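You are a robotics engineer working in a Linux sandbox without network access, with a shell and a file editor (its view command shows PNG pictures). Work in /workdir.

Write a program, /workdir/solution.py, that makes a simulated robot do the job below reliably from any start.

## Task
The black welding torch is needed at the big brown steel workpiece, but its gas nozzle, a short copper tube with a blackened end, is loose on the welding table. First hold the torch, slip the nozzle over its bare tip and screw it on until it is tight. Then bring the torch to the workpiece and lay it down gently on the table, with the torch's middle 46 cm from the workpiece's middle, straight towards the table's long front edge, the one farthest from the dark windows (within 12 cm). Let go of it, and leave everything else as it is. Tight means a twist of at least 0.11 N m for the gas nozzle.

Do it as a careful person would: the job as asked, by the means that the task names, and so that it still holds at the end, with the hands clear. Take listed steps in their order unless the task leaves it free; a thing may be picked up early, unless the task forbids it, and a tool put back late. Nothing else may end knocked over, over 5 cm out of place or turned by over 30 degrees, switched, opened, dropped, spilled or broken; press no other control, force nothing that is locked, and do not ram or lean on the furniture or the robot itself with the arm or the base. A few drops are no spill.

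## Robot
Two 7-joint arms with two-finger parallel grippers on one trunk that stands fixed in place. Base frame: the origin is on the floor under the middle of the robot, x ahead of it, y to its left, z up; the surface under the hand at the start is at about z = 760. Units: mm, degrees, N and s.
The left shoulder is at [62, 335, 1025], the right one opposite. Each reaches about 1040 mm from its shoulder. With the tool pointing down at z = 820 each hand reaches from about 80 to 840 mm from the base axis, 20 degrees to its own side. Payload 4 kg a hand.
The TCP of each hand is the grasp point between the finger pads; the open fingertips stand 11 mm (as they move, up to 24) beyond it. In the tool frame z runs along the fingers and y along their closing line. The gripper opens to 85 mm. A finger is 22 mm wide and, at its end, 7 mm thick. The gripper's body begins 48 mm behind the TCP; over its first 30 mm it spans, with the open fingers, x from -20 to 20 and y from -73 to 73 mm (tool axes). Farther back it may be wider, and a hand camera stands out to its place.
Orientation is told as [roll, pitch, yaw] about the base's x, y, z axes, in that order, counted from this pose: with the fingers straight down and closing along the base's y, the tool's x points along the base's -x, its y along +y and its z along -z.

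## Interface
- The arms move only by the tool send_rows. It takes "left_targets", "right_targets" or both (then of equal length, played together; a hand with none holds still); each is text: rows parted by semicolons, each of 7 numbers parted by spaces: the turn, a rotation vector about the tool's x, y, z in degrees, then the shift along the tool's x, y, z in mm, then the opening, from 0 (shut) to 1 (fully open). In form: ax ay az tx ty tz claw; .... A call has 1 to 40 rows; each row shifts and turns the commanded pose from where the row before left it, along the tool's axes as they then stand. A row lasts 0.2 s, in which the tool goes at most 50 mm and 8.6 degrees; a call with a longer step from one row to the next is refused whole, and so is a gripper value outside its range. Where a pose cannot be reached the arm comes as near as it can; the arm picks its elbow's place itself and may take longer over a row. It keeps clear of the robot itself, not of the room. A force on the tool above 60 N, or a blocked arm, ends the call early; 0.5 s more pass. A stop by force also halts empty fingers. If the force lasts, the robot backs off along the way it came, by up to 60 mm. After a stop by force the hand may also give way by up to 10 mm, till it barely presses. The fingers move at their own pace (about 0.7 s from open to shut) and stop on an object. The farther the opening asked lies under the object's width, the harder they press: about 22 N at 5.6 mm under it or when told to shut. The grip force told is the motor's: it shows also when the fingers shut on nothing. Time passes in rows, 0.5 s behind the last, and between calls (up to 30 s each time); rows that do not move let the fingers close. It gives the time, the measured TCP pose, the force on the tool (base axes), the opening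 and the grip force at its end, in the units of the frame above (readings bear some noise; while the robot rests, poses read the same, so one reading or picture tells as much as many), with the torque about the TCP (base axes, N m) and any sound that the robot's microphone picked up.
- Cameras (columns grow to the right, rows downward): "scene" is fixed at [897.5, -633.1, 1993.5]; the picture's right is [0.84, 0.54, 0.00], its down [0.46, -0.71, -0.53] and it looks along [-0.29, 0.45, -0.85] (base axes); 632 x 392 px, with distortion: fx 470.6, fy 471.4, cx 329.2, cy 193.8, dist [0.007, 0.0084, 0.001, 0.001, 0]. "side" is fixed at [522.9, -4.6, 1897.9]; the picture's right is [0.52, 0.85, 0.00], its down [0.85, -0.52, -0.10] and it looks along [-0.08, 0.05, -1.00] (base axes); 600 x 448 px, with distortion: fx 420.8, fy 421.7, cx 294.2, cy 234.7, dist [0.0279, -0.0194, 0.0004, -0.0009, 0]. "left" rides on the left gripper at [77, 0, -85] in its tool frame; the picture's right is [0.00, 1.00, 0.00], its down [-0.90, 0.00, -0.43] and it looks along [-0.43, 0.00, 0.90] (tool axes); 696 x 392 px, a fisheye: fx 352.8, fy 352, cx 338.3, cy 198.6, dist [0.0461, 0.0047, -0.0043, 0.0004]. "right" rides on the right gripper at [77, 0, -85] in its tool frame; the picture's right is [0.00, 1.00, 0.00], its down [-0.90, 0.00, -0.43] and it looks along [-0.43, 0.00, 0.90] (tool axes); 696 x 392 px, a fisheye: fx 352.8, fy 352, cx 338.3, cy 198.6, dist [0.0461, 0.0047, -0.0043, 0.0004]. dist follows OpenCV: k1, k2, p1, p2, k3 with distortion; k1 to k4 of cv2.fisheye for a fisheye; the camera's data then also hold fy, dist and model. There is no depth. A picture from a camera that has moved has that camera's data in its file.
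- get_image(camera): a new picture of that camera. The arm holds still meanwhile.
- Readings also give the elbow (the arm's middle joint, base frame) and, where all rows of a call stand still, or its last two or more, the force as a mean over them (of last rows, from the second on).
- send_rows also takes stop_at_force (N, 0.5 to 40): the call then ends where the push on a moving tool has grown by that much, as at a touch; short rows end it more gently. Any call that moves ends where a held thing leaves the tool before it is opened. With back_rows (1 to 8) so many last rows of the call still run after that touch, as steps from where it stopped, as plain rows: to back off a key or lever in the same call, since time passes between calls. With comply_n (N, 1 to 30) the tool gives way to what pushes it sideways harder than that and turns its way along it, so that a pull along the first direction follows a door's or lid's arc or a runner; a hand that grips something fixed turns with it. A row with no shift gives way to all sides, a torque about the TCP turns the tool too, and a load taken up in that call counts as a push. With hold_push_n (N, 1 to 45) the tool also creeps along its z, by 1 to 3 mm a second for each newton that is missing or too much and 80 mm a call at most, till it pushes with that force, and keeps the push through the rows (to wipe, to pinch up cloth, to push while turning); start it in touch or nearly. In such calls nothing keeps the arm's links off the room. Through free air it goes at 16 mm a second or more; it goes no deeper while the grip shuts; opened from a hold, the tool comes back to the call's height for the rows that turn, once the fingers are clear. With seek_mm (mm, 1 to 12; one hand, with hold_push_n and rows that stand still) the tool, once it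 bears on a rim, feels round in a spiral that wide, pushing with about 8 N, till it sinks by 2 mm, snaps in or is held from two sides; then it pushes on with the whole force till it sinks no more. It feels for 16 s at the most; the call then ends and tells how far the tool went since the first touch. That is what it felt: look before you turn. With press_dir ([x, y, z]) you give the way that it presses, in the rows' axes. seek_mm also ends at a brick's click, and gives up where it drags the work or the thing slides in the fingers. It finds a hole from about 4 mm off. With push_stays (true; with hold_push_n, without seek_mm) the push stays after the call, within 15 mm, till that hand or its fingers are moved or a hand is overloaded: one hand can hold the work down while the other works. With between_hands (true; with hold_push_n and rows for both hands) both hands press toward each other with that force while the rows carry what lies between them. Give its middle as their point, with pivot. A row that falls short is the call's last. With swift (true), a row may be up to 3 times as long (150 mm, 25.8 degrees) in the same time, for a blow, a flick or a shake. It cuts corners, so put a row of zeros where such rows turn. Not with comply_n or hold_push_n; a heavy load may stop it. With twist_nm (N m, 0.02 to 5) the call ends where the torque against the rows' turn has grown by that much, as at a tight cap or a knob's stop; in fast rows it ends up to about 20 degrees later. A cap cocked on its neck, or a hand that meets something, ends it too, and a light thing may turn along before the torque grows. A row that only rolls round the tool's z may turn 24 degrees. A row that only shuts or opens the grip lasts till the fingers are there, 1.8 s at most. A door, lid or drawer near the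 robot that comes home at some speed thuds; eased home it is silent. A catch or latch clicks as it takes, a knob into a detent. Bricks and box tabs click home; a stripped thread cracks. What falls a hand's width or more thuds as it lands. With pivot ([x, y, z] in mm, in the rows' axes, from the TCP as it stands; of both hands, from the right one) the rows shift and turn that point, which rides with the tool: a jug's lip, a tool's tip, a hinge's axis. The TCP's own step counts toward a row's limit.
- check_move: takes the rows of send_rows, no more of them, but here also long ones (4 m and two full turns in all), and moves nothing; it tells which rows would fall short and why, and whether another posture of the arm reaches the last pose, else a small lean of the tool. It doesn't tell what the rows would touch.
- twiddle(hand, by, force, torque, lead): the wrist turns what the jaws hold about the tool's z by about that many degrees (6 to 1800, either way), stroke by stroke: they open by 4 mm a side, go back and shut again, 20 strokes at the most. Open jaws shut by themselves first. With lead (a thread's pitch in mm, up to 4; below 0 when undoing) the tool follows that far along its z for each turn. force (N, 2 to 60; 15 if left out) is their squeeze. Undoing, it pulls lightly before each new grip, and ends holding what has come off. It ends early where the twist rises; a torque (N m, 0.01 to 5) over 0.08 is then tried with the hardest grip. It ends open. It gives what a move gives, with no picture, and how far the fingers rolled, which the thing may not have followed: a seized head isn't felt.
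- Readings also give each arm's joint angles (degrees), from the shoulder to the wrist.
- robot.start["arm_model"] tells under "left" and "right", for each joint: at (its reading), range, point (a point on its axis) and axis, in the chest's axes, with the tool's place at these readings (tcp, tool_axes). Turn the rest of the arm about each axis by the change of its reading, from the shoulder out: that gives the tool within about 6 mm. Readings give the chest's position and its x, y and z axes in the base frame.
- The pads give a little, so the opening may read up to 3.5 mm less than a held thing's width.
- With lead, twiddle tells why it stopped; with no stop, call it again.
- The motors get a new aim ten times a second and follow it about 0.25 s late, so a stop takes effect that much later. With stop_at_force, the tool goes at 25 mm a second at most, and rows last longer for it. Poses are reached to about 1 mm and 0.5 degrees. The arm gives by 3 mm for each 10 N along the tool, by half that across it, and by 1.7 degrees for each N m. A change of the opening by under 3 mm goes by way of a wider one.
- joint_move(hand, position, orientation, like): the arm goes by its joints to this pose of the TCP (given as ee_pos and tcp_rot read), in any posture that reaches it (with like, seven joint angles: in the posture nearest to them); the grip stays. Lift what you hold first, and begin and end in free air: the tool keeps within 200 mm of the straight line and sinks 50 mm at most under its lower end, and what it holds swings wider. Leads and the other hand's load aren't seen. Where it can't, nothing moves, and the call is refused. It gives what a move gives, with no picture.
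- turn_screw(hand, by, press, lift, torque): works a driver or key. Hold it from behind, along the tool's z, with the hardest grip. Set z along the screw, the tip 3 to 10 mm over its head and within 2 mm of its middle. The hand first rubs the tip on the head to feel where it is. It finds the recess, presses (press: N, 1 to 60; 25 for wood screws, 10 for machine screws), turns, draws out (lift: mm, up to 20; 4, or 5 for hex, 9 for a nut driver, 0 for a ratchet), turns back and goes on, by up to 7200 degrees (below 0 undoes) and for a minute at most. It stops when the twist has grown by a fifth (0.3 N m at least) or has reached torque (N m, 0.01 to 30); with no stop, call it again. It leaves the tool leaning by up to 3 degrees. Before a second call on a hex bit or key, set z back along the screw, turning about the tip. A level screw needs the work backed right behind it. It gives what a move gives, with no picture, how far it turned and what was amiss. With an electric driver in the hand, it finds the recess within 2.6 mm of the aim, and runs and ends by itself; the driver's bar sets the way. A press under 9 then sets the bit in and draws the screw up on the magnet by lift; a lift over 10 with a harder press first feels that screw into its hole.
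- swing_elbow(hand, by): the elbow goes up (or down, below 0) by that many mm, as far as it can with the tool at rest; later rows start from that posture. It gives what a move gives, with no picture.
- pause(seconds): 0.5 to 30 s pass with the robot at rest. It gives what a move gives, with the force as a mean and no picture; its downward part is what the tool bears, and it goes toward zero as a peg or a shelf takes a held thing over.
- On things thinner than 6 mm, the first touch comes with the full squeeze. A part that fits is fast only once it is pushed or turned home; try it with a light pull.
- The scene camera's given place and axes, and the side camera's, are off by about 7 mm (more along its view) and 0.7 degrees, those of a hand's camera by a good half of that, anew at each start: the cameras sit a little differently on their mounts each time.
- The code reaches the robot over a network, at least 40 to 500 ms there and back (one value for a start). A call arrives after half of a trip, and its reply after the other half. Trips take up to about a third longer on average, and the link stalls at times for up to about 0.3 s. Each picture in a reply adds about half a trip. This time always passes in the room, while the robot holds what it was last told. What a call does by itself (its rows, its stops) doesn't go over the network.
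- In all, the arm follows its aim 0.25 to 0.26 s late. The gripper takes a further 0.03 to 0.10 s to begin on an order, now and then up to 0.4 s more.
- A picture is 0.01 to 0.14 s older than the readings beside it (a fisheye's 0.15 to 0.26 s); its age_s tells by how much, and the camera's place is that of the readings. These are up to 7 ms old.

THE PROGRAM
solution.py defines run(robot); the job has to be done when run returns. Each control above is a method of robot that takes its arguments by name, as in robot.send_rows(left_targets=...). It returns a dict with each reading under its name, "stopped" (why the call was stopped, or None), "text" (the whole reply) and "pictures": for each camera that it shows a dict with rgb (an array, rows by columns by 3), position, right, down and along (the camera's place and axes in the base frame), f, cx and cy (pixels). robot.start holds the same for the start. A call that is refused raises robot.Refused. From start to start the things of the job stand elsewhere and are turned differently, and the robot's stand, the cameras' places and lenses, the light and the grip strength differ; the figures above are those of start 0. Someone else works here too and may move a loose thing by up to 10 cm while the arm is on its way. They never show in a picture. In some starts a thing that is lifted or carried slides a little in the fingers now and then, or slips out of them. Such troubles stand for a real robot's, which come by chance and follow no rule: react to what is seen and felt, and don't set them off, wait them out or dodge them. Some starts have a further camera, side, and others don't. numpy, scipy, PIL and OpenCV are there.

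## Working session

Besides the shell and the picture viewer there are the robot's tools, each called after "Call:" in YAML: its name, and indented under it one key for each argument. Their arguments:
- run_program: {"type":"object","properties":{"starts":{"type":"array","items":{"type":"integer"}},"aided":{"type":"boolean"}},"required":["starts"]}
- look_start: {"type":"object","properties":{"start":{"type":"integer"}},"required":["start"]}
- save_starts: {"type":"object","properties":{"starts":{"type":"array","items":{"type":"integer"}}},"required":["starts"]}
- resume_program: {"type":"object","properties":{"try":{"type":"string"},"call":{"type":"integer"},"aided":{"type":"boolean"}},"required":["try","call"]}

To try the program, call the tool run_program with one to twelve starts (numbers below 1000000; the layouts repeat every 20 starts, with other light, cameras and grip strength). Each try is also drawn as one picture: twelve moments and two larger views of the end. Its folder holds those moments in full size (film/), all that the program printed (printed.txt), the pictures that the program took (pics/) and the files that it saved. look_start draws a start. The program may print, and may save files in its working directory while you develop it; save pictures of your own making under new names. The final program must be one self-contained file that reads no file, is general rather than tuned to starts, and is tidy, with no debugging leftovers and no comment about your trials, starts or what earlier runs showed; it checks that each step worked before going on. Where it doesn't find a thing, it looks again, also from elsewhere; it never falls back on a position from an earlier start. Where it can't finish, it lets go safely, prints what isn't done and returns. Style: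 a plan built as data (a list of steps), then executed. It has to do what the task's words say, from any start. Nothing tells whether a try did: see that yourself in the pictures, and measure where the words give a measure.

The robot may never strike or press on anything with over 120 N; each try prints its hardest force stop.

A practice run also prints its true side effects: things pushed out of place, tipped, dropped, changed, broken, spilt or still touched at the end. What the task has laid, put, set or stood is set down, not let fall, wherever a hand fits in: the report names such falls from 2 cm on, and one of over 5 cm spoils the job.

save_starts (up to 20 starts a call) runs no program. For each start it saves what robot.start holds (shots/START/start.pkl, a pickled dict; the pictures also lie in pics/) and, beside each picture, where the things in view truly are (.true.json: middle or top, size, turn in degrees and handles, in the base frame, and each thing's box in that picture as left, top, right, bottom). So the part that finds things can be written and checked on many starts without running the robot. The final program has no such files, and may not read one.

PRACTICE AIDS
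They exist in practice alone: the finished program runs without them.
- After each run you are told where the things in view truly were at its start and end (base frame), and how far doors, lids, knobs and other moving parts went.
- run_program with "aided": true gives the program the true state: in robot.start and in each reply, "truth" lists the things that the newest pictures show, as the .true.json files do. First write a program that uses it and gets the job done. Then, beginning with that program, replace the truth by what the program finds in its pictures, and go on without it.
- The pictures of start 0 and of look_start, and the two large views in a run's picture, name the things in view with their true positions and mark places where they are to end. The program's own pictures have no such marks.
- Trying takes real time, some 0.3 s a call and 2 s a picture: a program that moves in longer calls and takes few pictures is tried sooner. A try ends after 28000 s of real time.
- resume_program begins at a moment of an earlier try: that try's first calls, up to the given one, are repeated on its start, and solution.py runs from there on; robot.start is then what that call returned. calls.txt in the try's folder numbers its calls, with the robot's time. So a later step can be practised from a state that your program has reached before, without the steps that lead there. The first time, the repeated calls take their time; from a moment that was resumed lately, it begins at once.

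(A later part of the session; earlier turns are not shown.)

```bash
cd /workdir && cat src/p4_arm.py src/p9_dev.py
```

```text
# ---------------------------------------------------------------------------------------------
# Arms

SHOULDER = np.array([60.0, 335.0, 1025.0])        # the left one; the right one is its mirror image
WAITING = np.array([430.0, 400.0, 1060.0])
HAND_LENGTH, ARM_LENGTH = 310.0, 730.0            # from the TCP to the wrist, and on to the shoulder
CLEAR_HEIGHT = 150.0                              # over the table
FINGERS_DOWN = {"left": [0, 30, -25, 78, 14, 82], "right": [-25, 30, -50, 82, 24, 85]}   # joints 1 to 6
FINGERS_LEVEL = [-15, 45, -8, 110, -78, 84, 110]  # the left arm, elbow high, fingers toward the right

Load = namedtuple("Load", "name width origin axes")    # a held thing, in the tool's axes


class Arm:
    """One arm with its gripper and camera. The readings are shared with the other arm."""

    def __init__(self, robot, name, readings):
        self.robot, self.name, self.readings = robot, name, readings
        self.side = 1 if name == "left" else -1
        self.shoulder = SHOULDER * [1, self.side, 1]
        self.aim = (self.tcp, self.axes)
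        self.opening = 1.0
        self.load = self.other = None
        self.camera = Camera(readings["pictures"][name], self.tcp, self.axes)
        self.first_view = self.view_of(readings)

    def reading(self, name):
        return np.array(self.readings[f"{self.name}_{name}"], float)

    @property
    def tcp(self):
        return self.reading("ee_pos")

    @property
    def axes(self):
        return to_axes(self.reading("tcp_rot"))

    @property
    def width(self):
        return float(self.reading("grip_width"))

    def holds(self, name):
        return self.load is not None and self.load.name == name

    def has_dropped(self):
        return self.load is not None and self.width < self.load.width - 6

    def wrist_roll(self, place, axes):
        """About where the last joint stands at a pose with the fingers down."""
        yaw = bearing(axes[:, 2] - axes[:, 0]) - bearing(place - self.shoulder)
        return ((168 - yaw if self.name == "left" else 155 + yaw) + 180) % 360 - 180

    def within_reach(self, place, axes, spare=12.0):
        """A place, drawn in toward the shoulder as far as the arm's length requires."""
        wrist = place - HAND_LENGTH * axes[:, 2] - self.shoulder
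        excess = np.linalg.norm(level(wrist)) - np.sqrt((ARM_LENGTH - spare) ** 2 - wrist[2] ** 2)
        return place - max(excess, 0) * unit(level(wrist))

    def reaches(self, place, axes):
        return np.allclose(self.within_reach(place, axes, 0), place) and abs(self.wrist_roll(place, axes)) < 155

    def call(self, control, **arguments):
        try:
            reply = getattr(self.robot, control)(**arguments)
        except self.robot.Refused as refusal:
            raise Trouble(f"{control} was refused: {refusal}") from refusal
        self.readings.update(reply)
        if reply.get("stopped") or control in ("joint_move", "twiddle"):
            self.aim = (self.tcp, self.axes)
        for arm in (self, self.other):
            if arm.has_dropped():
                self.aim = (self.tcp, self.axes)
                raise Trouble(f"the {arm.load.name} slipped out of the {arm.name} hand")
        return reply

    def send(self, rows, **options):
        """Play rows of turns and shifts; False if they were stopped early."""
        for first in range(0, len(rows), 40):
            text = ";".join(" ".join(f"{value:.3f}" for value in (*row, self.opening)) for row in rows[first:first + 40])
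            if self.call("send_rows", **{f"{self.name}_targets": text}, **options)["stopped"]:
                return False
        return True

    def move(self, place, axes=None, step=40, swing=8, rest=0, **options):
        """Go straight to a pose. With a stop among the options, tell whether it was reached untouched."""
        start, start_axes = self.aim
        axes = start_axes if axes is None else axes
        rotation = turn_between(start_axes, axes)
        count = int(np.ceil(max(np.linalg.norm(place - start) / step, np.linalg.norm(rotation) / swing, 1e-3)))
        rows = []
        for done in np.arange(count) / count:
            current = start_axes @ Rotation.from_rotvec(np.radians(rotation) * done).as_matrix()
            rows.append(np.r_[rotation, current.T @ (place - start)] / count)
        if not self.send(rows + [np.zeros(6)] * rest, **options):
            if options:
                return False
            raise Trouble(f"the {self.name} arm was stopped: {self.readings['stopped']}")
        # Rows count from the pose last commanded, which the readings show only with some scatter.
        error, tilt = self.tcp - place, turn_between(axes, self.axes)
        if np.linalg.norm(error) > 15 or np.linalg.norm(tilt) > 6:
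            self.aim = (self.tcp, self.axes)
            raise Trouble(f"the {self.name} arm fell short")
        share = 0.3 if np.linalg.norm(error) < 2 else 0.7
        self.aim = (place + share * error, axes @ Rotation.from_rotvec(np.radians(tilt) * share).as_matrix())
        return True

    def rise(self, height=CLEAR_HEIGHT):
        """Go up to at least a height over the table."""
        place = at_height(self.aim[0], self.camera.table_height + height)
        if self.tcp[2] < place[2] - 5:
            self.move(self.within_reach(place, self.aim[1]), step=25)

    def travel(self, place, axes):
        """Go by the joints through free air, into a posture with the elbow high."""
        like = FINGERS_DOWN[self.name] + [float(np.clip(self.wrist_roll(place, axes), -170, 170))]
        self.rise()
        reply = self.call("joint_move", hand=self.name, position=self.within_reach(place, axes).tolist(),
                          orientation=to_angles(axes).tolist(), like=FINGERS_LEVEL if axes[2, 2] > -0.6 else like)
        if reply["stopped"]:
            raise Trouble(f"the {self.name} arm was stopped: {reply['stopped']}")

    def park(self):
        """Get an empty hand out of the other one's way."""
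        place = WAITING * [1, self.side, 1]
        if self.load is None and np.linalg.norm(self.tcp - place) > 30:
            self.travel(place, facing(90))

    def open(self, opening=1.0):
        self.load, self.opening = None, opening
        self.send([np.zeros(6)])

    def withdraw(self):
        """Let go, and draw the fingers back until they are clear."""
        self.open()
        if self.axes[2, 2] > -0.6:
            self.move(self.aim[0] - 100 * self.aim[1][:, 2], step=25)
        self.rise()

    def grip(self, name, width, origin, axes):
        """Shut the fingers on a thing of a known width and pose."""
        self.opening = 0.0
        self.send([np.zeros(6)])
        if abs(self.width - width) > 3:
            raise Trouble(f"the {self.name} hand did not close on the {name}")
        self.load = Load(name, self.width, self.axes.T @ (origin - self.tcp) * [1, 0, 1], self.axes.T @ axes)

    def load_pose(self):
        return self.tcp + self.axes @ self.load.origin, self.axes @ self.load.axes

    def pose_for(self, origin, axes):
        """The tool's pose that puts the held thing at a pose."""
        tool = axes @ self.load.axes.T
        return origin - tool @ self.load.origin, tool

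    def force(self):
        self.call("pause", seconds=0.6)
        return self.reading("mean force")

    def view_of(self, reply):
        return View(self.camera, reply["pictures"][self.name]["rgb"], self.tcp, self.axes, self.width)

    def look(self):
        self.call("pause", seconds=0.5)
        view = self.view_of(self.call("get_image", camera=self.name))
        self.camera.learn(view)
        return view




# ===== development harness =====
import pickle, sys, traceback, os
np.set_printoptions(precision=2, suppress=True, linewidth=170)
class Spy:
    def __init__(s, robot):
        s.robot = robot; s.start = robot.start; s.Refused = robot.Refused; s.shots = []; s.n = 0; s.log = open('log.txt', 'w'); s.job = None; s.last0 = s.start
    def __getattr__(s, name):
        def call(**kw):
            d0 = getattr(s.robot, name)(**kw); s.n += 1; s.last = {**getattr(s, 'last0', s.start), 'truth': None, **d0}; s.last0 = d = s.last
            h = kw.get('hand') or kw.get('camera') or ('left' if 'left_targets' in kw else 'right' if 'right_targets' in kw else 'left')
            extra = [l for l in d['text'].split('\n') if not l.startswith(('left_', 'right_', 'chest', 'clock', 'left joints', 'right joints', 'truth'))]
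            if name == 'get_image': extra = []
            g = lambda k: d.get(h + '_' + k)
            s.log.write(f"{s.n} {d['clock']} {name} {h} p{g('ee_pos')} r{g('tcp_rot')} F{g('mean force') or g('ft_force')} T{g('ft_torque')} w{d.get('left_grip_width')},{d.get('right_grip_width')} J{g('joint angles')} E{g('elbow')} {extra}\n"); s.log.flush()
            if extra: print('   #', s.n, d['clock'], name, h, str(extra)[:300])
            if name == 'get_image':
                s.shots.append(dict(n=s.n, cam=h, pic=d['pictures'][h], state={k: v for k, v in d.items() if k != 'pictures'}))
                T = {t['name']: t for t in d.get('truth') or []}; out = []
                for arm in ('left', 'right'):
                    p = np.array(d[arm + '_ee_pos']); A = to_axes(d[arm + '_tcp_rot'])
                    if 'gas nozzle' in T and np.linalg.norm(T['gas nozzle']['centre'] - p) < 40: out.append(f"noz in {arm} {A.T @ (T['gas nozzle']['centre'] - p)}")
                    if 'welding torch' in T and 'torch trigger' in T and np.linalg.norm(T['welding torch']['handles'][0] - p) < 50:
                        G = np.array(T['welding torch']['handles'][0]); ey = -unit(T['torch trigger']['axis']); ex = unit(np.array(T['welding torch']['centre']) - G - 37.5 * ey)
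                        out.append(f"torch in {arm} {A.T @ (G - p)} ex {A.T @ ex} ey {A.T @ ey}")
                if T: print('   # pic', s.n, d['clock'], h, 'G', T.get('welding torch', {}).get('handles'), 'mid', T.get('welding torch', {}).get('centre'), 'noz', T.get('gas nozzle', {}).get('centre'), T.get('gas nozzle', {}).get('tilt'), *out)
            return d0
        return call
def snapshot(job, spy, tag):
    import copy
    st = {k: v for k, v in job.__dict__.items() if k not in ('left', 'right')}
    plain = lambda v: (type(v).__name__, tuple(v)) if isinstance(v, tuple) and hasattr(v, '_fields') else ('', v)
    st['seen'] = {k: plain(v) for k, v in st['seen'].items()}
    st = {k: plain(v) for k, v in st.items()}
    arms = {}
    for a in (job.left, job.right):
        c = a.camera
        arms[a.name] = dict(aim=a.aim, opening=a.opening, load=plain(a.load), cam={k: v for k, v in c.__dict__.items() if k != 'sightings'}, sight=[(v.tcp, v.axes, v.width, h) for v, h in c.sightings])
    pickle.dump((st, arms, {k: v for k, v in job.left.readings.items() if k != 'pictures'}), open(f'state_{spy.n}.pkl', 'wb'))
def restore(spy, path):
    st, arms, rd = pickle.load(open(path, 'rb'))
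    un = lambda t: globals()[t[0]](*t[1]) if t[0] else t[1]
    job = Job.__new__(Job); job.__dict__.update({k: un(v) for k, v in st.items()})
    for name, a in arms.items():
        arm = Arm.__new__(Arm); c = Camera.__new__(Camera); c.__dict__.update(a['cam'])
        c.sightings = [(View(c, np.zeros((1, 1, 3)), p, A, w), h) for p, A, w, h in a['sight']]
        arm.__dict__.update(side=1 if name=='left' else -1, shoulder=SHOULDER*[1,1 if name=='left' else -1,1], robot=spy, name=name, readings=rd, aim=a['aim'], opening=a['opening'], load=un(a['load']), camera=c); setattr(job, name, arm)
    job.left.other, job.right.other = job.right, job.left
    job.seen = {k: un(v) for k, v in job.seen.items()}
    return job
RESUME = None
def traced(name, show):
    f = globals()[name]
    def g(*a, **k):
        r = f(*a, **k); print('   #', name, None if r is None else show(r)); return r
    globals()[name] = g
traced('find_workpiece', lambda r: r - [460, 0, 0]); traced('find_tip', lambda r: (r.origin, r.axis)); traced('find_held_nozzle', lambda r: (r[0], r[1][:, 2]))
traced('find_nozzle', lambda r: (r.origin + 33 * r.axis, r.axis)); traced('find_torch', lambda r: (r.origin, round(bearing(r.axes[:, 0]), 1), 'bend', np.sign(r.axes[2, 2])))
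FINDERS.update(nozzle=find_nozzle, torch=find_torch)
_feel = Fitting.feel
def feel(s, a, b, f):
    r = _feel(s, a, b, f); print('   # feel', round(a, 1), round(b, 1), s.offset, '->', r and round(r, 1), s.arm.reading('mean force') - s.free_force); return r
Fitting.feel = feel
def run(robot):
    spy = Spy(robot)
    if RESUME: job = restore(spy, '/workdir/runs/%s/state_%d.pkl' % RESUME); spy.n = RESUME[1]
    else: job = Job(spy)
    for i, step in enumerate(PLAN):
        def wrap(j, f=step.action):
            snapshot(j, spy, f.__name__); print('   # call', spy.n, 'clock', j.left.readings['clock']); return f(j)
        PLAN[i] = step._replace(action=wrap)
    try:
        print('   # result', globals().get('experiment', work)(job), 'goal', job.goal, 'clock', job.left.readings['clock'], 'calls', spy.n)
    except Exception:
        traceback.print_exc(file=sys.stdout)
    finally:
        for a in (job.left, job.right): print('   # calib', a.name, a.camera.mount_error, a.camera.grid)
        pickle.dump(dict(start=robot.start, shots=spy.shots), open('shots.pkl', 'wb'))
```

```bash
cd /workdir && cat src/p5_job.py
```

```text
# ---------------------------------------------------------------------------------------------
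# Finding, taking and setting down

# Places that the arms reach well, with heights counted from the table.
WORK_SPOT = np.array([470.0, -77.0, 200.0])     # the torch's collar while the nozzle is fitted
PASS_SPOT = np.array([590.0, 10.0, 0.0])        # the torch's handle, on its way from hand to hand
STAND_SPOT = np.array([570.0, 60.0, 0.0])       # the nozzle, when it has to be set down
SEARCH_SPOTS = [(500, -40), (500, -330), (750, -250), (500, 40), (500, 330), (750, 250)]
LOOKOUTS = [((620, 330, 390), 0), ((660, 240, 390), 10), ((580, 430, 370), -12), ((560, 120, 370), -10),
            ((520, 330, 400), 25), ((520, 60, 370), -40)]                   # place and bearing
PASS_BEARING, FINAL_BEARING = 115.0, 70.0
CARRY_HEIGHT = 120.0
STAND_UP_LEAN = 25.0

GOAL_DISTANCE, GOAL_TOLERANCE = 460.0, 95.0
TIGHT_TWIST, THREAD_LEAD, LEAST_TURN = 0.17, 1.25, 330.0
MOST_STEPS, MOST_TROUBLES = 60, 10

FINDERS = {"nozzle": find_nozzle, "torch": find_torch}


class Job:
    """What is known and what has been done so far."""

    def __init__(self, robot):
        readings = dict(robot.start)
        self.left, self.right = Arm(robot, "left", readings), Arm(robot, "right", readings)
        self.left.other, self.right.other = self.right, self.left
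        self.goal = None
        self.seen = dict.fromkeys(FINDERS)      # each thing's pose on the table, if known
        self.near = dict.fromkeys(FINDERS)      # where to begin looking for it otherwise
        self.tip = None                         # the held torch's collar and the way its tip points
        self.turned = 0.0                       # how far the nozzle has been screwed on
        self.tight = False

    @property
    def table(self):
        return self.left.camera.table_height

    def nearer_arm(self, point):
        return self.left if point[1] > 0 else self.right

    def notice(self, name, view):
        self.seen[name] = FINDERS[name](view)
        if self.seen[name] is not None:
            self.near[name] = self.seen[name].origin
        return self.seen[name]


def survey(job):
    """Calibrate the cameras on the table, find the workpiece and work out where the torch is to go."""
    left, right = job.left, job.right
    left.camera.learn(left.first_view)
    found = []
    for place, way in LOOKOUTS:
        left.travel(np.array(place) + job.table * Z, facing(way, 38))
        view = left.look()
        middle = None if left.camera.grid is None else find_workpiece(view)
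        agreeing = [each for each in found if middle is not None and np.linalg.norm(each - middle) < 60]
        if agreeing:
            break
        found += [] if middle is None else [middle]
    else:
        raise Trouble("the workpiece was not seen alike from two places")
    right.camera.grid, right.camera.grid_is_known = left.camera.grid, True
    right.camera.learn(right.first_view)
    right.park()
    views = [right.look(), right.first_view, left.first_view]
    for name in FINDERS:
        any(job.notice(name, view) for view in views)
    # The robot stands at the table's front edge, and the rows of holes run square to that edge.
    job.goal = (middle + agreeing[0]) / 2 - GOAL_DISTANCE * heading(left.camera.grid[2])


def search(job, name):
    """Look for a thing from several sides, where it last was and then all over the table."""
    spots = [] if job.near[name] is None else [job.near[name]]
    for spot in spots + SEARCH_SPOTS:
        spot = at_height(spot, job.table + 200)
        arm = job.nearer_arm(spot)
        if arm.load:
            continue
        arm.other.park()
        for way in bearing(spot - arm.shoulder) + arm.side * np.array([50, 130, -50]):
            arm.travel(spot - 90 * heading(way), facing(way))
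            if job.notice(name, arm.look()):
                return
    raise Trouble(f"the {name} was not found")


def come_down_on(job, arm, name, grip_on, width):
    """Bring the open fingers around a thing in stages, looking at it anew each time."""
    arm.other.park()
    place, axes = grip_on(job.seen[name])
    arm.travel(place + 140 * Z + 40 * level(axes[:, 0]), axes)
    for stage in range(4):
        if job.notice(name, arm.look()) is None:
            raise Trouble(f"the {name} is not where it was seen")
        earlier, (place, axes) = place, grip_on(job.seen[name])
        if not arm.reaches(place, axes):
            raise Trouble(f"the {name} is out of the {arm.name} hand's reach")
        if stage and np.linalg.norm(place - earlier) < 6:
            break
        arm.move(arm.within_reach(place + 55 * Z, axes, 0), axes)
    else:
        raise Trouble(f"the {name} does not keep still")
    arm.opening = (width + 32) / 85
    if not arm.move(place, axes, stop_at_force=6):
        raise Trouble(f"the {arm.name} hand touched something on its way down to the {name}")
    return job.seen[name]


def nozzle_grip(arm, nozzle, lean=0.0):
    """The tool's pose to take a standing nozzle end on, or a lying one across its middle."""
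    if stands(nozzle):
        return nozzle.origin + NOZZLE_GRIP * Z, facing(90 * arm.side)
    axes = facing(bearing(-nozzle.axis), lean)
    place = nozzle.origin + 30 * nozzle.axis + (15.0 if lean else 13.5) * axes[:, 2] / axes[2, 2]
    if not lean and abs(arm.wrist_roll(place, axes)) > 90:
        axes = facing(bearing(nozzle.axis))
    return place, axes


def pick_up_nozzle(job, arm, grip_on):
    nozzle = come_down_on(job, arm, "nozzle", grip_on, 2 * NOZZLE_RADIUS)
    axes = tool_axes(-nozzle.axis, np.cross(nozzle.axis, arm.axes[:, 1]))      # z points to the mouth
    arm.grip("nozzle", 2 * NOZZLE_RADIUS, nozzle.origin, axes)
    arm.rise()


def set_nozzle_down(job, arm):
    """Stand the held nozzle between the holes, or lay it there if the fingers are square to it."""
    camera = arm.camera
    spot = at_height(STAND_SPOT, job.table)
    spot += turn(Z, camera.grid[2]) @ level(HOLE_PITCH / 2 - camera.off_grid(spot))
    if arm.load.axes[2, 2] > 0.2:
        origin, axes = spot, tool_axes(-Z, heading(-95 * arm.side))
    else:
        origin, axes = spot + NOZZLE_RADIUS * Z, tool_axes(heading(25), arm.load_pose()[1][:, 0])
    place, tool = arm.pose_for(origin, axes)
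    arm.other.park()
    arm.travel(place + 120 * Z, tool)
    arm.move(place + 12 * Z, tool, step=20)
    arm.move(place - 1.5 * Z, tool, step=2, stop_at_force=3)
    arm.withdraw()
    job.seen["nozzle"], job.near["nozzle"] = Part(origin, -axes[:, 2]), origin


def torch_grip(torch):
    return torch.origin + TORCH_GRIP * torch.axes[:, 0] + 4.5 * Z, facing(bearing(torch.axes[:, 0]))


def pick_up_torch(job, arm):
    torch = come_down_on(job, arm, "torch", torch_grip, 2 * HANDLE_RADIUS)
    arm.grip("torch", 2 * HANDLE_RADIUS, *torch)


def carry_torch(arm, point, place, way, lean):
    """Bring a point of the held torch to a place, with the handle level along a bearing."""
    axes = torch_axes(heading(way), heading(way + 90 * np.sign(arm.load_pose()[1][2, 2])), lean)
    place, axes = arm.pose_for(place - axes @ point, axes)
    arm.move(arm.within_reach(place, axes), axes, step=25, swing=5)


def lay_torch_down(job, arm, point, place, way):
    """Carry the held torch until a point of it is over a place, and lay it on the table there."""
    arm.rise(CARRY_HEIGHT)
    carry_torch(arm, point, at_height(place, job.table + CARRY_HEIGHT), way, -TORCH_LEAN)
    resting = at_height(arm.aim[0], job.table + HANDLE_RADIUS + 4.5)
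    arm.move(resting + 35 * Z, step=20)
    for _ in range(3):
        if arm.move(resting, step=4, stop_at_force=12) or arm.tcp[2] < resting[2] + 10:
            break
    job.near["torch"] = arm.load_pose()[0]
    arm.withdraw()
    job.notice("torch", arm.look())


# ---------------------------------------------------------------------------------------------
# The steps of the job

def stand_nozzle_up(job):
    """Stand a fallen nozzle up, after moving it nearer or turning it if the left hand cannot reach it."""
    nozzle = job.seen["nozzle"]
    if job.left.reaches(*nozzle_grip(job.left, nozzle, STAND_UP_LEAN)):
        arm, lean = job.left, STAND_UP_LEAN
    else:
        arm, lean = job.nearer_arm(nozzle.origin), 0.0
    pick_up_nozzle(job, arm, lambda nozzle: nozzle_grip(arm, nozzle, lean))
    set_nozzle_down(job, arm)


def stand_by(job):
    """Bring the left hand beside the work spot, with its fingers pointing at it."""
    job.left.travel(WORK_SPOT + [0, 270, job.table + 20], tool_axes(-Y, X + Z))


def take_nozzle(job):
    def end_on(nozzle):
        if not stands(nozzle):
            raise Trouble("the nozzle has fallen over")
        return nozzle_grip(job.left, nozzle)

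    pick_up_nozzle(job, job.left, end_on)
    stand_by(job)


def hold_torch(job):
    """Take the torch in the right hand and hold it up with its tip pointing to the left."""
    job.tip = None
    pick_up_torch(job, job.right)
    job.right.rise(WORK_SPOT[2])
    bent_left = job.right.load_pose()[1][2, 2] > 0
    carry_torch(job.right, COLLAR, WORK_SPOT + [100 * bent_left, 0, job.table], 45 if bent_left else 135, 8.5)


def in_line(tip, distance, roll):
    """A pose on the tip's axis, at a distance from the collar and facing it."""
    return tip.origin + distance * tip.axis, tool_axes(-tip.axis, Z) @ turn(Z, roll)


def sight_tip(job, shape):
    """Measure the held torch's tip with the left camera while that rolls around it; return the views."""
    origin, axes = job.right.load_pose()
    tip, views = Part(origin + axes @ COLLAR, axes @ TIP_WAY), []
    for distance, roll in ((180, -45), (180, -135), (150, -225), (150, -290)):
        job.left.move(*in_line(tip, distance, roll))
        views.append(job.left.look())
        if len(views) >= 2:
            tip = find_tip(views, tip, shape)
            if tip is None:
                raise Trouble("the torch's tip was not seen")
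    job.tip = tip
    return views


class Fitting:
    """Moves the held nozzle along the torch's tip. A gap is the distance from the collar to its mouth."""

    def __init__(self, arm, tip, roll):
        self.arm, self.tip, self.roll = arm, tip, roll
        self.offset = np.zeros(3)
        self.go(WIRE_END + 10, rest=1)
        self.free_force = arm.force()

    def go(self, gap, **options):
        origin, axes = in_line(self.tip, gap, self.roll)
        return self.arm.move(*self.arm.pose_for(origin + self.offset, axes), **options)

    def gap(self):
        return (self.arm.load_pose()[0] - self.tip.origin) @ self.tip.axis

    def feel(self, start, end, force):
        """Push or pull in small steps. Return the gap at which a force resists that, or None."""
        way = np.sign(end - start)
        for gap in np.arange(start, end, 1.3 * way):
            self.go(gap, rest=3)
            if (self.free_force - self.arm.reading("mean force")) @ self.tip.axis * way > force:
                return gap
        return None

    def pass_shoulder(self):
        """Get the mouth over the step from the thin copper tip to the brass behind it."""
        if not self.go(BRASS_END + 5, step=2.5, stop_at_force=2.5):
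            raise Trouble("the nozzle did not go over the tip")
        side = unit(np.cross(self.tip.axis, Z))
        around = [(0, 0)] + [(1.2, angle) for angle in range(0, 360, 60)] + [(2.3, angle) for angle in range(0, 360, 40)]
        for radius, angle in around:
            self.offset = radius * turn(self.tip.axis, angle) @ side
            self.go(BRASS_END + 4)
            if self.feel(BRASS_END + 1, BRASS_END - 6, 0.9) is None:
                return
            self.go(BRASS_END + 4)
        raise Trouble("the nozzle catches on the tip's shoulder")

    def start_thread(self):
        """Seat the nozzle, give it its first turn, and try with a light pull that the thread has taken."""
        self.go(THREAD_START + 5, step=2.5, stop_at_force=2.5)
        gap = self.feel(self.gap(), THREAD_START - 9, 1.5)
        if gap is None or gap > THREAD_START + 5:
            raise Trouble("the nozzle does not seat on the thread")
        for _ in range(4):
            self.roll += 50
            gap -= THREAD_LEAD * 50 / 360
            self.go(gap)
        held_at = self.feel(gap + 1.3, gap + 8, 1.5)
        if held_at is None:
            raise Trouble("the thread has not taken")
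        self.go((gap + held_at) / 2, rest=1)
        return 4 * 50.0


def draw_off(job):
    """Draw the held nozzle back off the tip. If it holds fast, it is on the thread and stays there."""
    left = job.left
    if not left.move(left.aim[0] + 100 * job.tip.axis, step=4, stop_at_force=6):
        left.open()
        job.turned = LEAST_TURN


def slip_on(job):
    """Slip the nozzle over the tip and start it on the thread."""
    left = job.left
    held = find_held_nozzle(sight_tip(job, BARE_TIP)[1:])
    if held is None:
        raise Trouble("the nozzle sits badly in the fingers")
    left.load = left.load._replace(origin=held[0], axes=held[1])
    fitting = Fitting(left, job.tip, roll=-290)
    try:
        fitting.pass_shoulder()
        job.turned = fitting.start_thread()
    except Trouble:
        draw_off(job)
        raise
    left.open(0.45)


def screw_tight(job):
    """Twiddle the nozzle until the twist rises. Take it off again if it jams early or spins on."""
    left = job.left
    if job.tip is None:
        stand_by(job)
        sight_tip(job, FITTED_NOZZLE)
        for roll in (-190, -90):
            left.move(*in_line(job.tip, 150, roll))
    if not left.move(*in_line(job.tip, THREAD_START + NOZZLE_GRIP, -90), step=4, rest=2, stop_at_force=4):
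        raise Trouble("the left hand touched something on its way to the nozzle")
    for _ in range(2):
        reply = left.call("twiddle", hand="left", by=900, force=15, torque=TIGHT_TWIST, lead=THREAD_LEAD)
        job.turned += reply["fingers rolled"]
        if reply["stopped"]:
            break
    if reply["stopped"] and "twist" not in reply["stopped"]:
        raise Trouble(f"the screwing was stopped: {reply['stopped']}")
    if reply["stopped"] and job.turned >= LEAST_TURN:
        job.tight = True
        left.withdraw()
        return
    if reply["stopped"]:
        left.call("twiddle", hand="left", by=-job.turned - 180, force=25, lead=-THREAD_LEAD)
    left.grip("nozzle", 2 * NOZZLE_RADIUS, left.tcp + NOZZLE_GRIP * left.axes[:, 2], left.axes)
    job.turned = 0.0
    draw_off(job)
    raise Trouble("the nozzle does not screw on as it should")


def pass_over(job):
    """Lay the torch down where the left hand reaches it."""
    job.left.park()
    if not job.right.holds("torch"):
        pick_up_torch(job, job.right)
    lay_torch_down(job, job.right, np.zeros(3), PASS_SPOT, PASS_BEARING)


def deliver(job):
    pick_up_torch(job, job.left)
    lay_torch_down(job, job.left, TORCH_MIDDLE, job.goal, FINAL_BEARING)


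def nozzle_in_use(job):
    return job.turned > 0 or job.left.holds("nozzle")


def nozzle_stands_ready(job):
    nozzle = job.seen["nozzle"]
    return nozzle is not None and stands(nozzle) and job.left.reaches(*nozzle_grip(job.left, nozzle))


def lying_torch(job):
    return None if job.right.holds("torch") else job.seen["torch"]


def torch_is_passed(job):
    torch = lying_torch(job)
    return torch is not None and job.left.reaches(*torch_grip(torch))


def torch_is_delivered(job):
    torch = lying_torch(job)
    return torch is not None and np.linalg.norm(level(torch.origin + torch.axes @ TORCH_MIDDLE - job.goal)) < GOAL_TOLERANCE


# ---------------------------------------------------------------------------------------------
# The plan

# The first step that is not done is always the next one, so that lost ground is made up again.
# After a trouble, the hands set down all that they hold except what the step says to keep.
Step = namedtuple("Step", "name action is_done keep", defaults=[None])

PLAN = [
    Step("find the workpiece", survey, lambda job: job.goal is not None),
    Step("find the nozzle", lambda job: search(job, "nozzle"),
         lambda job: nozzle_in_use(job) or job.seen["nozzle"] is not None),
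    Step("stand the nozzle up", stand_nozzle_up, lambda job: nozzle_in_use(job) or nozzle_stands_ready(job)),
    Step("take the nozzle", take_nozzle, nozzle_in_use),
    Step("find the torch", lambda job: search(job, "torch"), lambda job: job.seen["torch"] is not None, "nozzle"),
    Step("hold the torch", hold_torch, lambda job: job.tight or job.right.holds("torch"), "nozzle"),
    Step("slip the nozzle over the tip", slip_on, lambda job: job.turned > 0),
    Step("screw the nozzle tight", screw_tight, lambda job: job.tight),
    Step("pass the torch to the left hand", pass_over, torch_is_passed),
    Step("lay the torch down at the workpiece", deliver, torch_is_delivered),
]


def free_hands(job, keep=None):
    """Note what has been dropped, draw the empty hands clear, and set down what the others hold."""
    for arm in (job.left, job.right):
        if arm.has_dropped():
            job.seen[arm.load.name], job.near[arm.load.name] = None, arm.tcp
            arm.load = None
    for arm in (job.left, job.right):
        if arm.load is None:
            arm.withdraw()
    for arm in (job.right, job.left):
        if arm.holds("torch"):
            arm.other.park()
            lay_torch_down(job, arm, np.zeros(3), job.seen["torch"].origin, bearing(job.seen["torch"].axes[:, 0]))
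        elif arm.holds("nozzle") and keep != "nozzle":
            set_nozzle_down(job, arm)


def recover(job, keep=None):
    """Free the hands, with a few tries; False if that fails."""
    for _ in range(4):
        try:
            free_hands(job, keep)
            return True
        except Trouble as trouble:
            print(f"Trouble while freeing the hands: {trouble}")
    return False


def work(job):
    troubles = 0
    for _ in range(MOST_STEPS):
        step = next((step for step in PLAN if not step.is_done(job)), None)
        if step is None:
            return True
        print(f"Step: {step.name}")
        try:
            step.action(job)
        except Trouble as trouble:
            print(f"Trouble: {trouble}")
            troubles += 1
            if troubles >= MOST_TROUBLES or not recover(job, step.keep):
                break
    return False


def run(robot):
    job = Job(robot)
    if work(job):
        print("Done: the nozzle is tight and the torch lies at the workpiece.")
        return
    recover(job)
    print("Not done: " + "; ".join(step.name for step in PLAN if not step.is_done(job)))
```

```bash
cd /workdir && ls runs | tail -12 && cat runs/034_start1/printed.txt | cut -c1-260 | head -120
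```

```text
025_start11
026_start12
027_start13
028_start14
029_start15
030_start16
031_start17
032_start18
033_start19
034_start1
034_start2
034_start5
Step: find the workpiece
   # call 0 clock 0.0
   # pic 3 4.6 left G [[615.0, -237.0, 779.0]] mid [521.0, -277.0, 771.0] noz [550.0, 20.0, 793.0] 0
   # find_workpiece [870.7  339.7  760.24]
   # pic 6 8.5 left G [[615.0, -237.0, 779.0]] mid [521.0, -277.0, 771.0] noz [550.0, 20.0, 793.0] 0
   # find_workpiece [820.25 357.72 760.31]
   # pic 9 22.3 right G [[615.0, -237.0, 779.0]] mid [521.0, -277.0, 771.0] noz [550.0, 20.0, 793.0] 0
   # find_nozzle None
   # find_nozzle (array([549.88,  19.11, 793.31]), array([0., 0., 1.]))
   # find_torch None
   # find_torch (array([ 613.72, -236.63,  778.81]), np.float64(-134.4), 'bend', np.float64(-1.0))
Step: take the nozzle
   # call 9 clock 22.3
   # pic 12 30.8 left G [[615.0, -237.0, 779.0]] mid [521.0, -277.0, 771.0] noz [550.0, 20.0, 793.0] 0
   # find_nozzle (array([549.86,  19.34, 793.09]), array([0., 0., 1.]))
   # pic 15 33.8 left G [[615.0, -237.0, 779.0]] mid [521.0, -277.0, 771.0] noz [550.0, 20.0, 793.0] 0
   # find_nozzle (array([549.5 ,  19.41, 793.16]), array([0., 0., 1.]))
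Step: hold the torch
   # call 19 clock 46.8
   # pic 22 53.9 right G [[615.0, -237.0, 779.0]] mid [521.0, -277.0, 771.0] noz [468.0, 184.0, 978.0] 90 noz in left [-2.52  0.14  9.01]
   # find_torch (array([ 616.96, -235.37,  778.81]), np.float64(-134.9), 'bend', np.float64(-1.0))
   # pic 25 57.0 right G [[615.0, -237.0, 779.0]] mid [521.0, -277.0, 771.0] noz [468.0, 184.0, 978.0] 90 noz in left [-2.52  0.14  9.01]
   # find_torch (array([ 616.58, -235.4 ,  778.81]), np.float64(-135.0), 'bend', np.float64(-1.0))
   # 28 65.0 send_rows right ['stopped in row 8 (right hand): the held thing left the tool; the commanded pose is now the measured one']
Trouble: the torch slipped out of the right hand
Step: find the torch
   # call 29 clock 66.5
   # pic 32 72.4 right G [[601.0, -219.0, 779.0]] mid [504.0, -249.0, 771.0] noz [468.0, 184.0, 978.0] 90 noz in left [-2.52  0.14  9.01]
   # find_torch (array([ 598.96, -216.99,  778.81]), np.float64(-140.5), 'bend', np.float64(-1.0))
Step: hold the torch
   # call 32 clock 72.4
   # pic 35 79.6 right G [[601.0, -219.0, 779.0]] mid [504.0, -249.0, 771.0] noz [468.0, 184.0, 978.0] 90 noz in left [-2.52  0.14  9.01]
   # find_torch (array([ 603.02, -218.  ,  778.81]), np.float64(-140.8), 'bend', np.float64(-1.0))
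   # pic 38 82.8 right G [[601.0, -219.0, 779.0]] mid [504.0, -249.0, 771.0] noz [468.0, 184.0, 978.0] 90 noz in left [-2.52  0.14  8.91]
   # find_torch (array([ 603.27, -217.55,  778.81]), np.float64(-140.9), 'bend', np.float64(-1.0))
Step: slip the nozzle over the tip
   # call 42 clock 94.8
   # pic 45 97.0 left G [[621.0, -269.0, 947.0]] mid [581.0, -174.0, 952.0] noz [465.0, 91.0, 973.0] 84 noz in left [-3.54 -0.37  9.69] torch in right [15.2  -0.07 16.1 ] ex [-1.   -0.03  0.01] ey [ 0.   -0.98  0.18]
   # pic 48 101.4 left G [[621.0, -269.0, 947.0]] mid [581.0, -174.0, 952.0] noz [462.0, 92.0, 979.0] 84 noz in left [-2.65  0.01  9.53] torch in right [15.2  -0.11 16.01] ex [-1.   -0.03  0.01] ey [ 0.   -0.98  0.18]
   # find_tip (array([470.49, -69.83, 949.43]), array([0.  , 0.99, 0.11]))
   # 49 105.0 send_rows left ['heard: thud', 'stopped in row 12 (left hand): the held thing left the tool; the commanded pose is now the measured one']
Trouble: the nozzle slipped out of the left hand
   # 55 124.6 send_rows right ["stopped in row 9 (right hand): the force on the tool changed by as much as was asked; the commanded pose now lies on the row's line, as far along as the tool got"]
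   # 56 125.9 send_rows right ["stopped in row 3 (right hand): the force on the tool changed by as much as was asked; the commanded pose now lies on the row's line, as far along as the tool got"]
   # 57 127.1 send_rows right ["stopped in row 3 (right hand): the force on the tool changed by as much as was asked; the commanded pose now lies on the row's line, as far along as the tool got"]
   # pic 61 131.9 right G [[596.0, -226.0, 779.0]] mid [498.0, -255.0, 771.0] noz [465.0, 12.0, 771.0] 90
   # find_torch (array([ 597.47, -224.45,  778.81]), np.float64(-141.2), 'bend', np.float64(-1.0))
Step: find the nozzle
   # call 61 clock 131.9
   # pic 65 141.7 left G [[596.0, -226.0, 779.0]] mid [498.0, -255.0, 771.0] noz [465.0, 12.0, 771.0] 90
   # find_nozzle None
   # pic 68 149.0 left G [[596.0, -226.0, 779.0]] mid [498.0, -255.0, 771.0] noz [465.0, 12.0, 771.0] 90
   # find_nozzle (array([465.45,  11.22, 771.58]), array([-0.14, -0.99,  0.  ]))
Step: stand the nozzle up
   # call 68 clock 149.0
   # pic 71 152.8 left G [[596.0, -226.0, 779.0]] mid [498.0, -255.0, 771.0] noz [465.0, 12.0, 771.0] 90
   # find_nozzle None
Trouble: the nozzle is not where it was seen
Step: find the nozzle
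   # call 73 clock 155.4
   # pic 76 161.0 left G [[596.0, -226.0, 779.0]] mid [498.0, -255.0, 771.0] noz [465.0, 12.0, 771.0] 90
   # find_nozzle None
   # pic 79 168.6 left G [[596.0, -226.0, 779.0]] mid [498.0, -255.0, 771.0] noz [465.0, 12.0, 771.0] 90
   # find_nozzle (array([465.4 ,  11.49, 771.67]), array([-0.14, -0.99,  0.  ]))
Step: stand the nozzle up
   # call 79 clock 168.6
   # pic 82 172.5 left G [[596.0, -226.0, 779.0]] mid [498.0, -255.0, 771.0] noz [465.0, 12.0, 771.0] 90
   # find_nozzle None
Trouble: the nozzle is not where it was seen
Step: find the nozzle
   # call 84 clock 175.2
   # pic 87 180.8 left G [[596.0, -226.0, 779.0]] mid [498.0, -255.0, 771.0] noz [465.0, 12.0, 771.0] 90
   # find_nozzle None
   # pic 90 188.1 left G [[596.0, -226.0, 779.0]] mid [498.0, -255.0, 771.0] noz [465.0, 12.0, 771.0] 90
   # find_nozzle (array([465.81,  11.14, 771.71]), array([-0.14, -0.99,  0.  ]))
Step: stand the nozzle up
   # call 90 clock 188.1
   # pic 93 191.8 left G [[596.0, -226.0, 779.0]] mid [498.0, -255.0, 771.0] noz [465.0, 12.0, 771.0] 90
   # find_nozzle None
Trouble: the nozzle is not where it was seen
Step: find the nozzle
   # call 95 clock 195.3
   # pic 98 200.9 left G [[596.0, -226.0, 779.0]] mid [498.0, -255.0, 771.0] noz [465.0, 12.0, 771.0] 90
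   # find_nozzle None
   # pic 101 208.8 left G [[596.0, -226.0, 779.0]] mid [498.0, -255.0, 771.0] noz [465.0, 12.0, 771.0] 90
   # find_nozzle (array([465.65,  11.16, 771.76]), array([-0.14, -0.99,  0.  ]))
Step: stand the nozzle up
   # call 101 clock 208.8
   # pic 104 212.9 left G [[596.0, -226.0, 779.0]] mid [498.0, -255.0, 771.0] noz [465.0, 12.0, 771.0] 90
   # find_nozzle None
Trouble: the nozzle is not where it was seen
Step: find the nozzle
   # call 106 clock 216.1
   # pic 109 221.7 left G [[596.0, -226.0, 779.0]] mid [498.0, -255.0, 771.0] noz [465.0, 12.0, 771.0] 90
   # find_nozzle None
   # pic 112 229.3 left G [[596.0, -226.0, 779.0]] mid [498.0, -255.0, 771.0] noz [465.0, 12.0, 771.0] 90
   # find_nozzle (array([465.62,  11.14, 771.68]), array([-0.14, -0.99,  0.  ]))
Step: stand the nozzle up
   # call 112 clock 229.3
   # pic 115 233.3 left G [[596.0, -226.0, 779.0]] mid [498.0, -255.0, 771.0] noz [465.0, 12.0, 771.0] 90
   # find_nozzle None
Trouble: the nozzle is not where it was seen
Step: find the nozzle
   # call 117 clock 236.3
   # pic 120 241.9 left G [[596.0, -226.0, 779.0]] mid [498.0, -255.0, 771.0] noz [465.0, 12.0, 771.0] 90
   # find_nozzle None
   # pic 123 249.5 left G [[596.0, -226.0, 779.0]] mid [498.0, -255.0, 771.0] noz [465.0, 12.0, 771.0] 90
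   # find_nozzle (array([465.41,  11.29, 771.64]), array([-0.14, -0.99,  0.  ]))
Step: stand the nozzle up
   # call 123 clock 249.5
   # pic 126 253.3 left G [[596.0, -226.0, 779.0]] mid [498.0, -255.0, 771.0] noz [465.0, 12.0, 771.0] 90
   # find_nozzle None
Trouble: the nozzle is not where it was seen
Step: find the nozzle
   # call 128 clock 256.2
   # pic 131 261.8 left G [[596.0, -226.0, 779.0]] mid [498.0, -255.0, 771.0] noz [465.0, 12.0, 771.0] 90
   # find_nozzle None
   # pic 134 269.3 left G [[596.0, -226.0, 779.0]] mid [498.0, -255.0, 771.0] noz [465.0, 12.0, 771.0] 90
   # find_nozzle (array([465.61,  11.33, 771.62]), array([-0.14, -0.99,  0.  ]))
Step: stand the nozzle up
```

```bash
cd /workdir && cat dev/h.py && ls dev && cat runs/034_start2/printed.txt | cut -c1-260
```

```text
import pickle,json,sys,time,glob
exec(''.join(open(f).read() for f in sorted(glob.glob('/workdir/src/p[1-5]_*.py'))))
sys.path.insert(0,'/workdir/dev'); from mont import mont
np.set_printoptions(precision=2,suppress=True,linewidth=170)
def load(run,learn=True):
    D=pickle.load(open(f'/workdir/runs/{run}/shots.pkl','rb')); st=D['start']; cams={}; V={}
    for h in('left','right'):
        tcp=np.array(st[h+'_ee_pos']); A=to_axes(st[h+'_tcp_rot'])
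        cams[h]=c=Camera(st['pictures'][h],tcp,A); V[h]=View(c,st['pictures'][h]['rgb'],tcp,A,st[h+'_grip_width'])
    for h in('left','right'):
        c=cams[h]
        if h=='right': c.grid=cams['left'].grid; c.grid_is_known=True
        if learn: c.learn(V[h])
        for s in D['shots']:
            if s['cam']!=h: continue
            d=s['state']; v=V[s['n']]=View(c,s['pic']['rgb'],np.array(d[h+'_ee_pos']),to_axes(d[h+'_tcp_rot']),d[h+'_grip_width']); v.state=d; v.cam=h
            v.truth={t['name']:t for t in d.get('truth') or []}
            if learn: c.learn(v)
    return V
def cached(run):
    import os
    p=f'/tmp/cal_{run}.pkl'
    if os.path.exists(p):
        V=load(run,False); C=pickle.load(open(p,'rb'))
        for h in C: V[h].camera.__dict__.update(C[h])
    else:
        V=load(run); pickle.dump({h:{k:getattr(V[h].camera,k) for k in('mount_error','grid','table_colour')} for h in('left','right')},open(p,'wb'))
    return V
def gam(im,g=0.6): return (255*(np.clip(im,0,255)/255.)**g).astype(np.uint8)
def pix(v,P):
    e,A=v.pose(); return v.camera.pixels((P-e)@A)
a.png
arm.py
c1.py
c2.py
c3.py
c4.py
c5.py
c6.py
c7.py
c8.py
cam.py
e1.py
e2.py
e3.py
e4.py
e5.py
e6.py
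e6h.py
e7.py
h.py
k1.py
m_left_0.png
m_left_1.png
m_right_0.png
m_right_1.png
m_scene_0.png
m_scene_1.png
m_side_0.png
m_side_1.png
mont.py
n1.py
n2.py
n3.py
n4.py
plot.py
t1.py
t2.py
t3.py
t4.py
t5.py
w1.py
w2.py
w3.py
w4.py
w5.py
xlib.py
Step: find the workpiece
   # call 0 clock 0.0
   # pic 3 5.4 left G [[615.0, -287.0, 779.0]] mid [521.0, -327.0, 771.0] noz [550.0, -30.0, 793.0] 0
   # find_workpiece [719.21 387.39 759.44]
   # pic 6 10.3 left G [[615.0, -287.0, 779.0]] mid [521.0, -327.0, 771.0] noz [550.0, -30.0, 793.0] 0
   # find_workpiece [718.46 413.93 759.43]
   # pic 9 25.3 right G [[615.0, -287.0, 779.0]] mid [521.0, -327.0, 771.0] noz None None
   # find_nozzle (array([548.79, -31.34, 792.43]), array([0., 0., 1.]))
   # find_torch (array([ 613.21, -288.55,  777.93]), np.float64(-134.1), 'bend', np.float64(-1.0))
Step: take the nozzle
   # call 9 clock 25.3
   # pic 12 33.9 left G [[615.0, -287.0, 779.0]] mid [521.0, -327.0, 771.0] noz [550.0, -30.0, 793.0] 0
   # find_nozzle (array([549.89, -30.8 , 792.87]), array([0., 0., 1.]))
   # pic 15 38.1 left G [[615.0, -287.0, 779.0]] mid [521.0, -327.0, 771.0] noz [550.0, -30.0, 793.0] 0
   # find_nozzle (array([549.55, -30.5 , 793.07]), array([0., 0., 1.]))
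Step: hold the torch
   # call 19 clock 52.2
   # pic 22 60.4 right G [[615.0, -287.0, 779.0]] mid [521.0, -327.0, 771.0] noz [470.0, 185.0, 980.0] 90 noz in left [ 0.06 -0.53  8.1 ]
   # find_torch (array([ 616.73, -284.34,  777.93]), np.float64(-134.5), 'bend', np.float64(-1.0))
   # pic 25 64.7 right G [[615.0, -287.0, 779.0]] mid [521.0, -327.0, 771.0] noz [470.0, 185.0, 980.0] 90 noz in left [-0.01 -0.6   8.  ]
   # find_torch (array([ 616.39, -282.88,  777.93]), np.float64(-134.6), 'bend', np.float64(-1.0))
   # 28 74.2 send_rows right ['stopped in row 8 (right hand): the held thing left the tool; the commanded pose is now the measured one']
Trouble: the torch slipped out of the right hand
Step: find the torch
   # call 29 clock 76.1
   # pic 32 82.2 right G [[614.0, -285.0, 779.0]] mid [519.0, -324.0, 771.0] noz [470.0, 185.0, 980.0] 90 noz in left [ 0.06 -0.24  7.9 ]
   # find_torch (array([ 610.84, -281.58,  777.93]), np.float64(-133.2), 'bend', np.float64(-1.0))
Step: hold the torch
   # call 32 clock 82.2
   # pic 35 89.9 right G [[614.0, -285.0, 779.0]] mid [519.0, -324.0, 771.0] noz [470.0, 185.0, 980.0] 90 noz in left [ 0.06 -0.24  7.9 ]
   # find_torch (array([ 615.32, -280.95,  777.93]), np.float64(-135.3), 'bend', np.float64(-1.0))
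   # pic 38 94.6 right G [[614.0, -285.0, 779.0]] mid [519.0, -324.0, 771.0] noz [470.0, 184.0, 980.0] 90 noz in left [-0.01 -0.18  8.8 ]
   # find_torch (array([ 615.51, -280.02,  777.93]), np.float64(-135.3), 'bend', np.float64(-1.0))
Step: slip the nozzle over the tip
   # call 42 clock 108.8
   # pic 45 111.7 left G [[618.0, -269.0, 950.0]] mid [579.0, -175.0, 956.0] noz [465.0, 92.0, 974.0] 84 noz in left [-0.16  0.04  8.05] torch in right [ 9.    0.17 10.46] ex [-1.   -0.03  0.01] ey [ 0.   -0.98  0.18]
   # pic 48 117.2 left G [[618.0, -269.0, 950.0]] mid [579.0, -175.0, 956.0] noz [466.0, 92.0, 975.0] 84 noz in left [-0.27  0.56  8.59] torch in right [ 8.93  0.08 10.49] ex [-1.   -0.03  0.01] ey [ 0.   -0.98  0.18]
   # find_tip (array([467.53, -73.94, 955.02]), array([-0.02,  1.  ,  0.09]))
   # pic 51 123.4 left G [[618.0, -269.0, 950.0]] mid [579.0, -175.0, 956.0] noz [465.0, 67.0, 968.0] 85 noz in left [-0.39 -0.54  7.97] torch in right [ 9.    0.15 10.47] ex [-1.   -0.03  0.01] ey [ 0.   -0.98  0.18]
   # find_tip (array([467.85, -72.84, 954.52]), array([-0.01,  0.99,  0.1 ]))
   # pic 54 128.5 left G [[618.0, -269.0, 950.0]] mid [579.0, -175.0, 956.0] noz [466.0, 67.0, 968.0] 84 noz in left [0.2  0.02 8.64] torch in right [ 8.93  0.08 10.49] ex [-1.   -0.03  0.01] ey [ 0.   -0.98  0.18]
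   # find_tip (array([467.65, -73.49, 954.49]), array([-0.01,  1.  ,  0.09]))
   # find_held_nozzle (array([ 0.09,  0.  , 41.45]), array([0.01, 0.  , 1.  ]))
   # feel 32.0 25.0 [0. 0. 0.] -> None [0.15 0.04 0.21]
   # feel 8.3 -5.0 [0. 0. 0.] -> 1.8 [-1.16  2.45 -1.3 ]
   # feel 2.4 9.1 [0. 0. 0.] -> 5.0 [ 1.09 -2.14 -2.2 ]
Step: screw the nozzle tight
   # call 80 clock 180.0
   # 82 220.0 twiddle left ['fingers rolled: 338.0', 'strokes: 4', 'stopped: the twist at the wrist rose to the torque asked for']
Step: pass the torch to the left hand
   # call 84 clock 223.2
   # 88 236.8 send_rows right ["stopped in row 9 (right hand): the force on the tool changed by as much as was asked; the commanded pose now lies on the row's line, as far along as the tool got"]
   # 89 238.6 send_rows right ["stopped in row 4 (right hand): the force on the tool changed by as much as was asked; the commanded pose now lies on the row's line, as far along as the tool got"]
   # 90 240.3 send_rows right ["stopped in row 4 (right hand): the force on the tool changed by as much as was asked; the commanded pose now lies on the row's line, as far along as the tool got"]
   # pic 94 245.2 right G [[592.0, 5.0, 779.0]] mid [583.0, 107.0, 774.0] noz [516.0, 270.0, 772.0] 95
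   # find_torch (array([594.87,   5.14, 777.93]), np.float64(118.4), 'bend', np.float64(-1.0))
Step: lay the torch down at the workpiece
   # call 94 clock 245.2
   # pic 98 257.3 left G [[592.0, 5.0, 779.0]] mid [583.0, 107.0, 774.0] noz [516.0, 270.0, 772.0] 95
   # find_torch (array([593.62,   4.48, 778.84]), np.float64(118.1), 'bend', np.float64(-1.0))
   # pic 101 261.6 left G [[592.0, 5.0, 779.0]] mid [583.0, 107.0, 774.0] noz [516.0, 270.0, 772.0] 95
   # find_torch (array([592.99,   4.38, 778.84]), np.float64(117.9), 'bend', np.float64(-1.0))
   # 104 269.7 send_rows left ['heard: thud']
   # 105 270.8 send_rows left ['stopped in row 2 (left hand): the held thing left the tool; the commanded pose is now the measured one']
Trouble: the torch slipped out of the left hand
Step: find the torch
   # call 108 clock 274.9
   # pic 111 281.1 left G [[620.0, -21.0, 779.0]] mid [584.0, 75.0, 774.0] noz [478.0, 215.0, 772.0] 95
   # find_torch (array([615.44, -24.9 , 778.8 ]), np.float64(132.2), 'bend', np.float64(-1.0))
Step: lay the torch down at the workpiece
   # call 111 clock 281.1
   # pic 114 289.2 left G [[620.0, -21.0, 779.0]] mid [584.0, 75.0, 774.0] noz [478.0, 215.0, 772.0] 95
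   # find_torch (array([620.35, -21.3 , 778.8 ]), np.float64(132.9), 'bend', np.float64(-1.0))
   # pic 117 293.6 left G [[620.0, -21.0, 779.0]] mid [584.0, 75.0, 774.0] noz [478.0, 215.0, 772.0] 95
   # find_torch (array([620.41, -21.65, 778.8 ]), np.float64(132.9), 'bend', np.float64(-1.0))
   # 120 302.9 send_rows left ['stopped in row 4 (left hand): the held thing left the tool; the commanded pose is now the measured one']
Trouble: the torch slipped out of the left hand
Step: find the torch
   # call 123 clock 307.1
   # pic 127 323.8 right G [[629.0, -18.0, 779.0]] mid [592.0, 77.0, 774.0] noz [484.0, 215.0, 772.0] 95
   # find_torch (array([625.41, -19.63, 777.93]), np.float64(134.0), 'bend', np.float64(-1.0))
Step: lay the torch down at the workpiece
   # call 127 clock 323.8
   # pic 131 341.9 left G [[629.0, -18.0, 779.0]] mid [592.0, 77.0, 774.0] noz [484.0, 215.0, 772.0] 95
   # find_torch (array([629.5 , -18.98, 778.79]), np.float64(133.7), 'bend', np.float64(-1.0))
   # pic 134 346.4 left G [[629.0, -18.0, 779.0]] mid [592.0, 77.0, 774.0] noz [484.0, 215.0, 772.0] 95
   # find_torch (array([629.49, -18.84, 778.79]), np.float64(133.6), 'bend', np.float64(-1.0))
   # 141 366.0 send_rows left ["left hand out of reach, approached as far as the arm can: row 1 (row 1: the arm can't take that pose from this posture; short by 0.0 mm and 3.0 degrees)"]
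   # pic 144 369.3 left G [[678.0, 292.0, 779.0]] mid [703.0, 392.0, 774.0] noz [694.0, 567.0, 772.0] 95
   # find_torch (array([677.82, 292.16, 778.78]), np.float64(98.5), 'bend', np.float64(-1.0))
   # result True goal [718.84 401.29 759.43] clock 369.3 calls 144
   # calib left [-3.21 -1.07 -0.08 -0.15 -0.07  0.07] [596.09  54.61  -0.05 760.28]
   # calib right [ 8.72 -0.68 -5.41 -0.63  0.67 -0.06] [596.03  57.03  -0.08 759.43]
```

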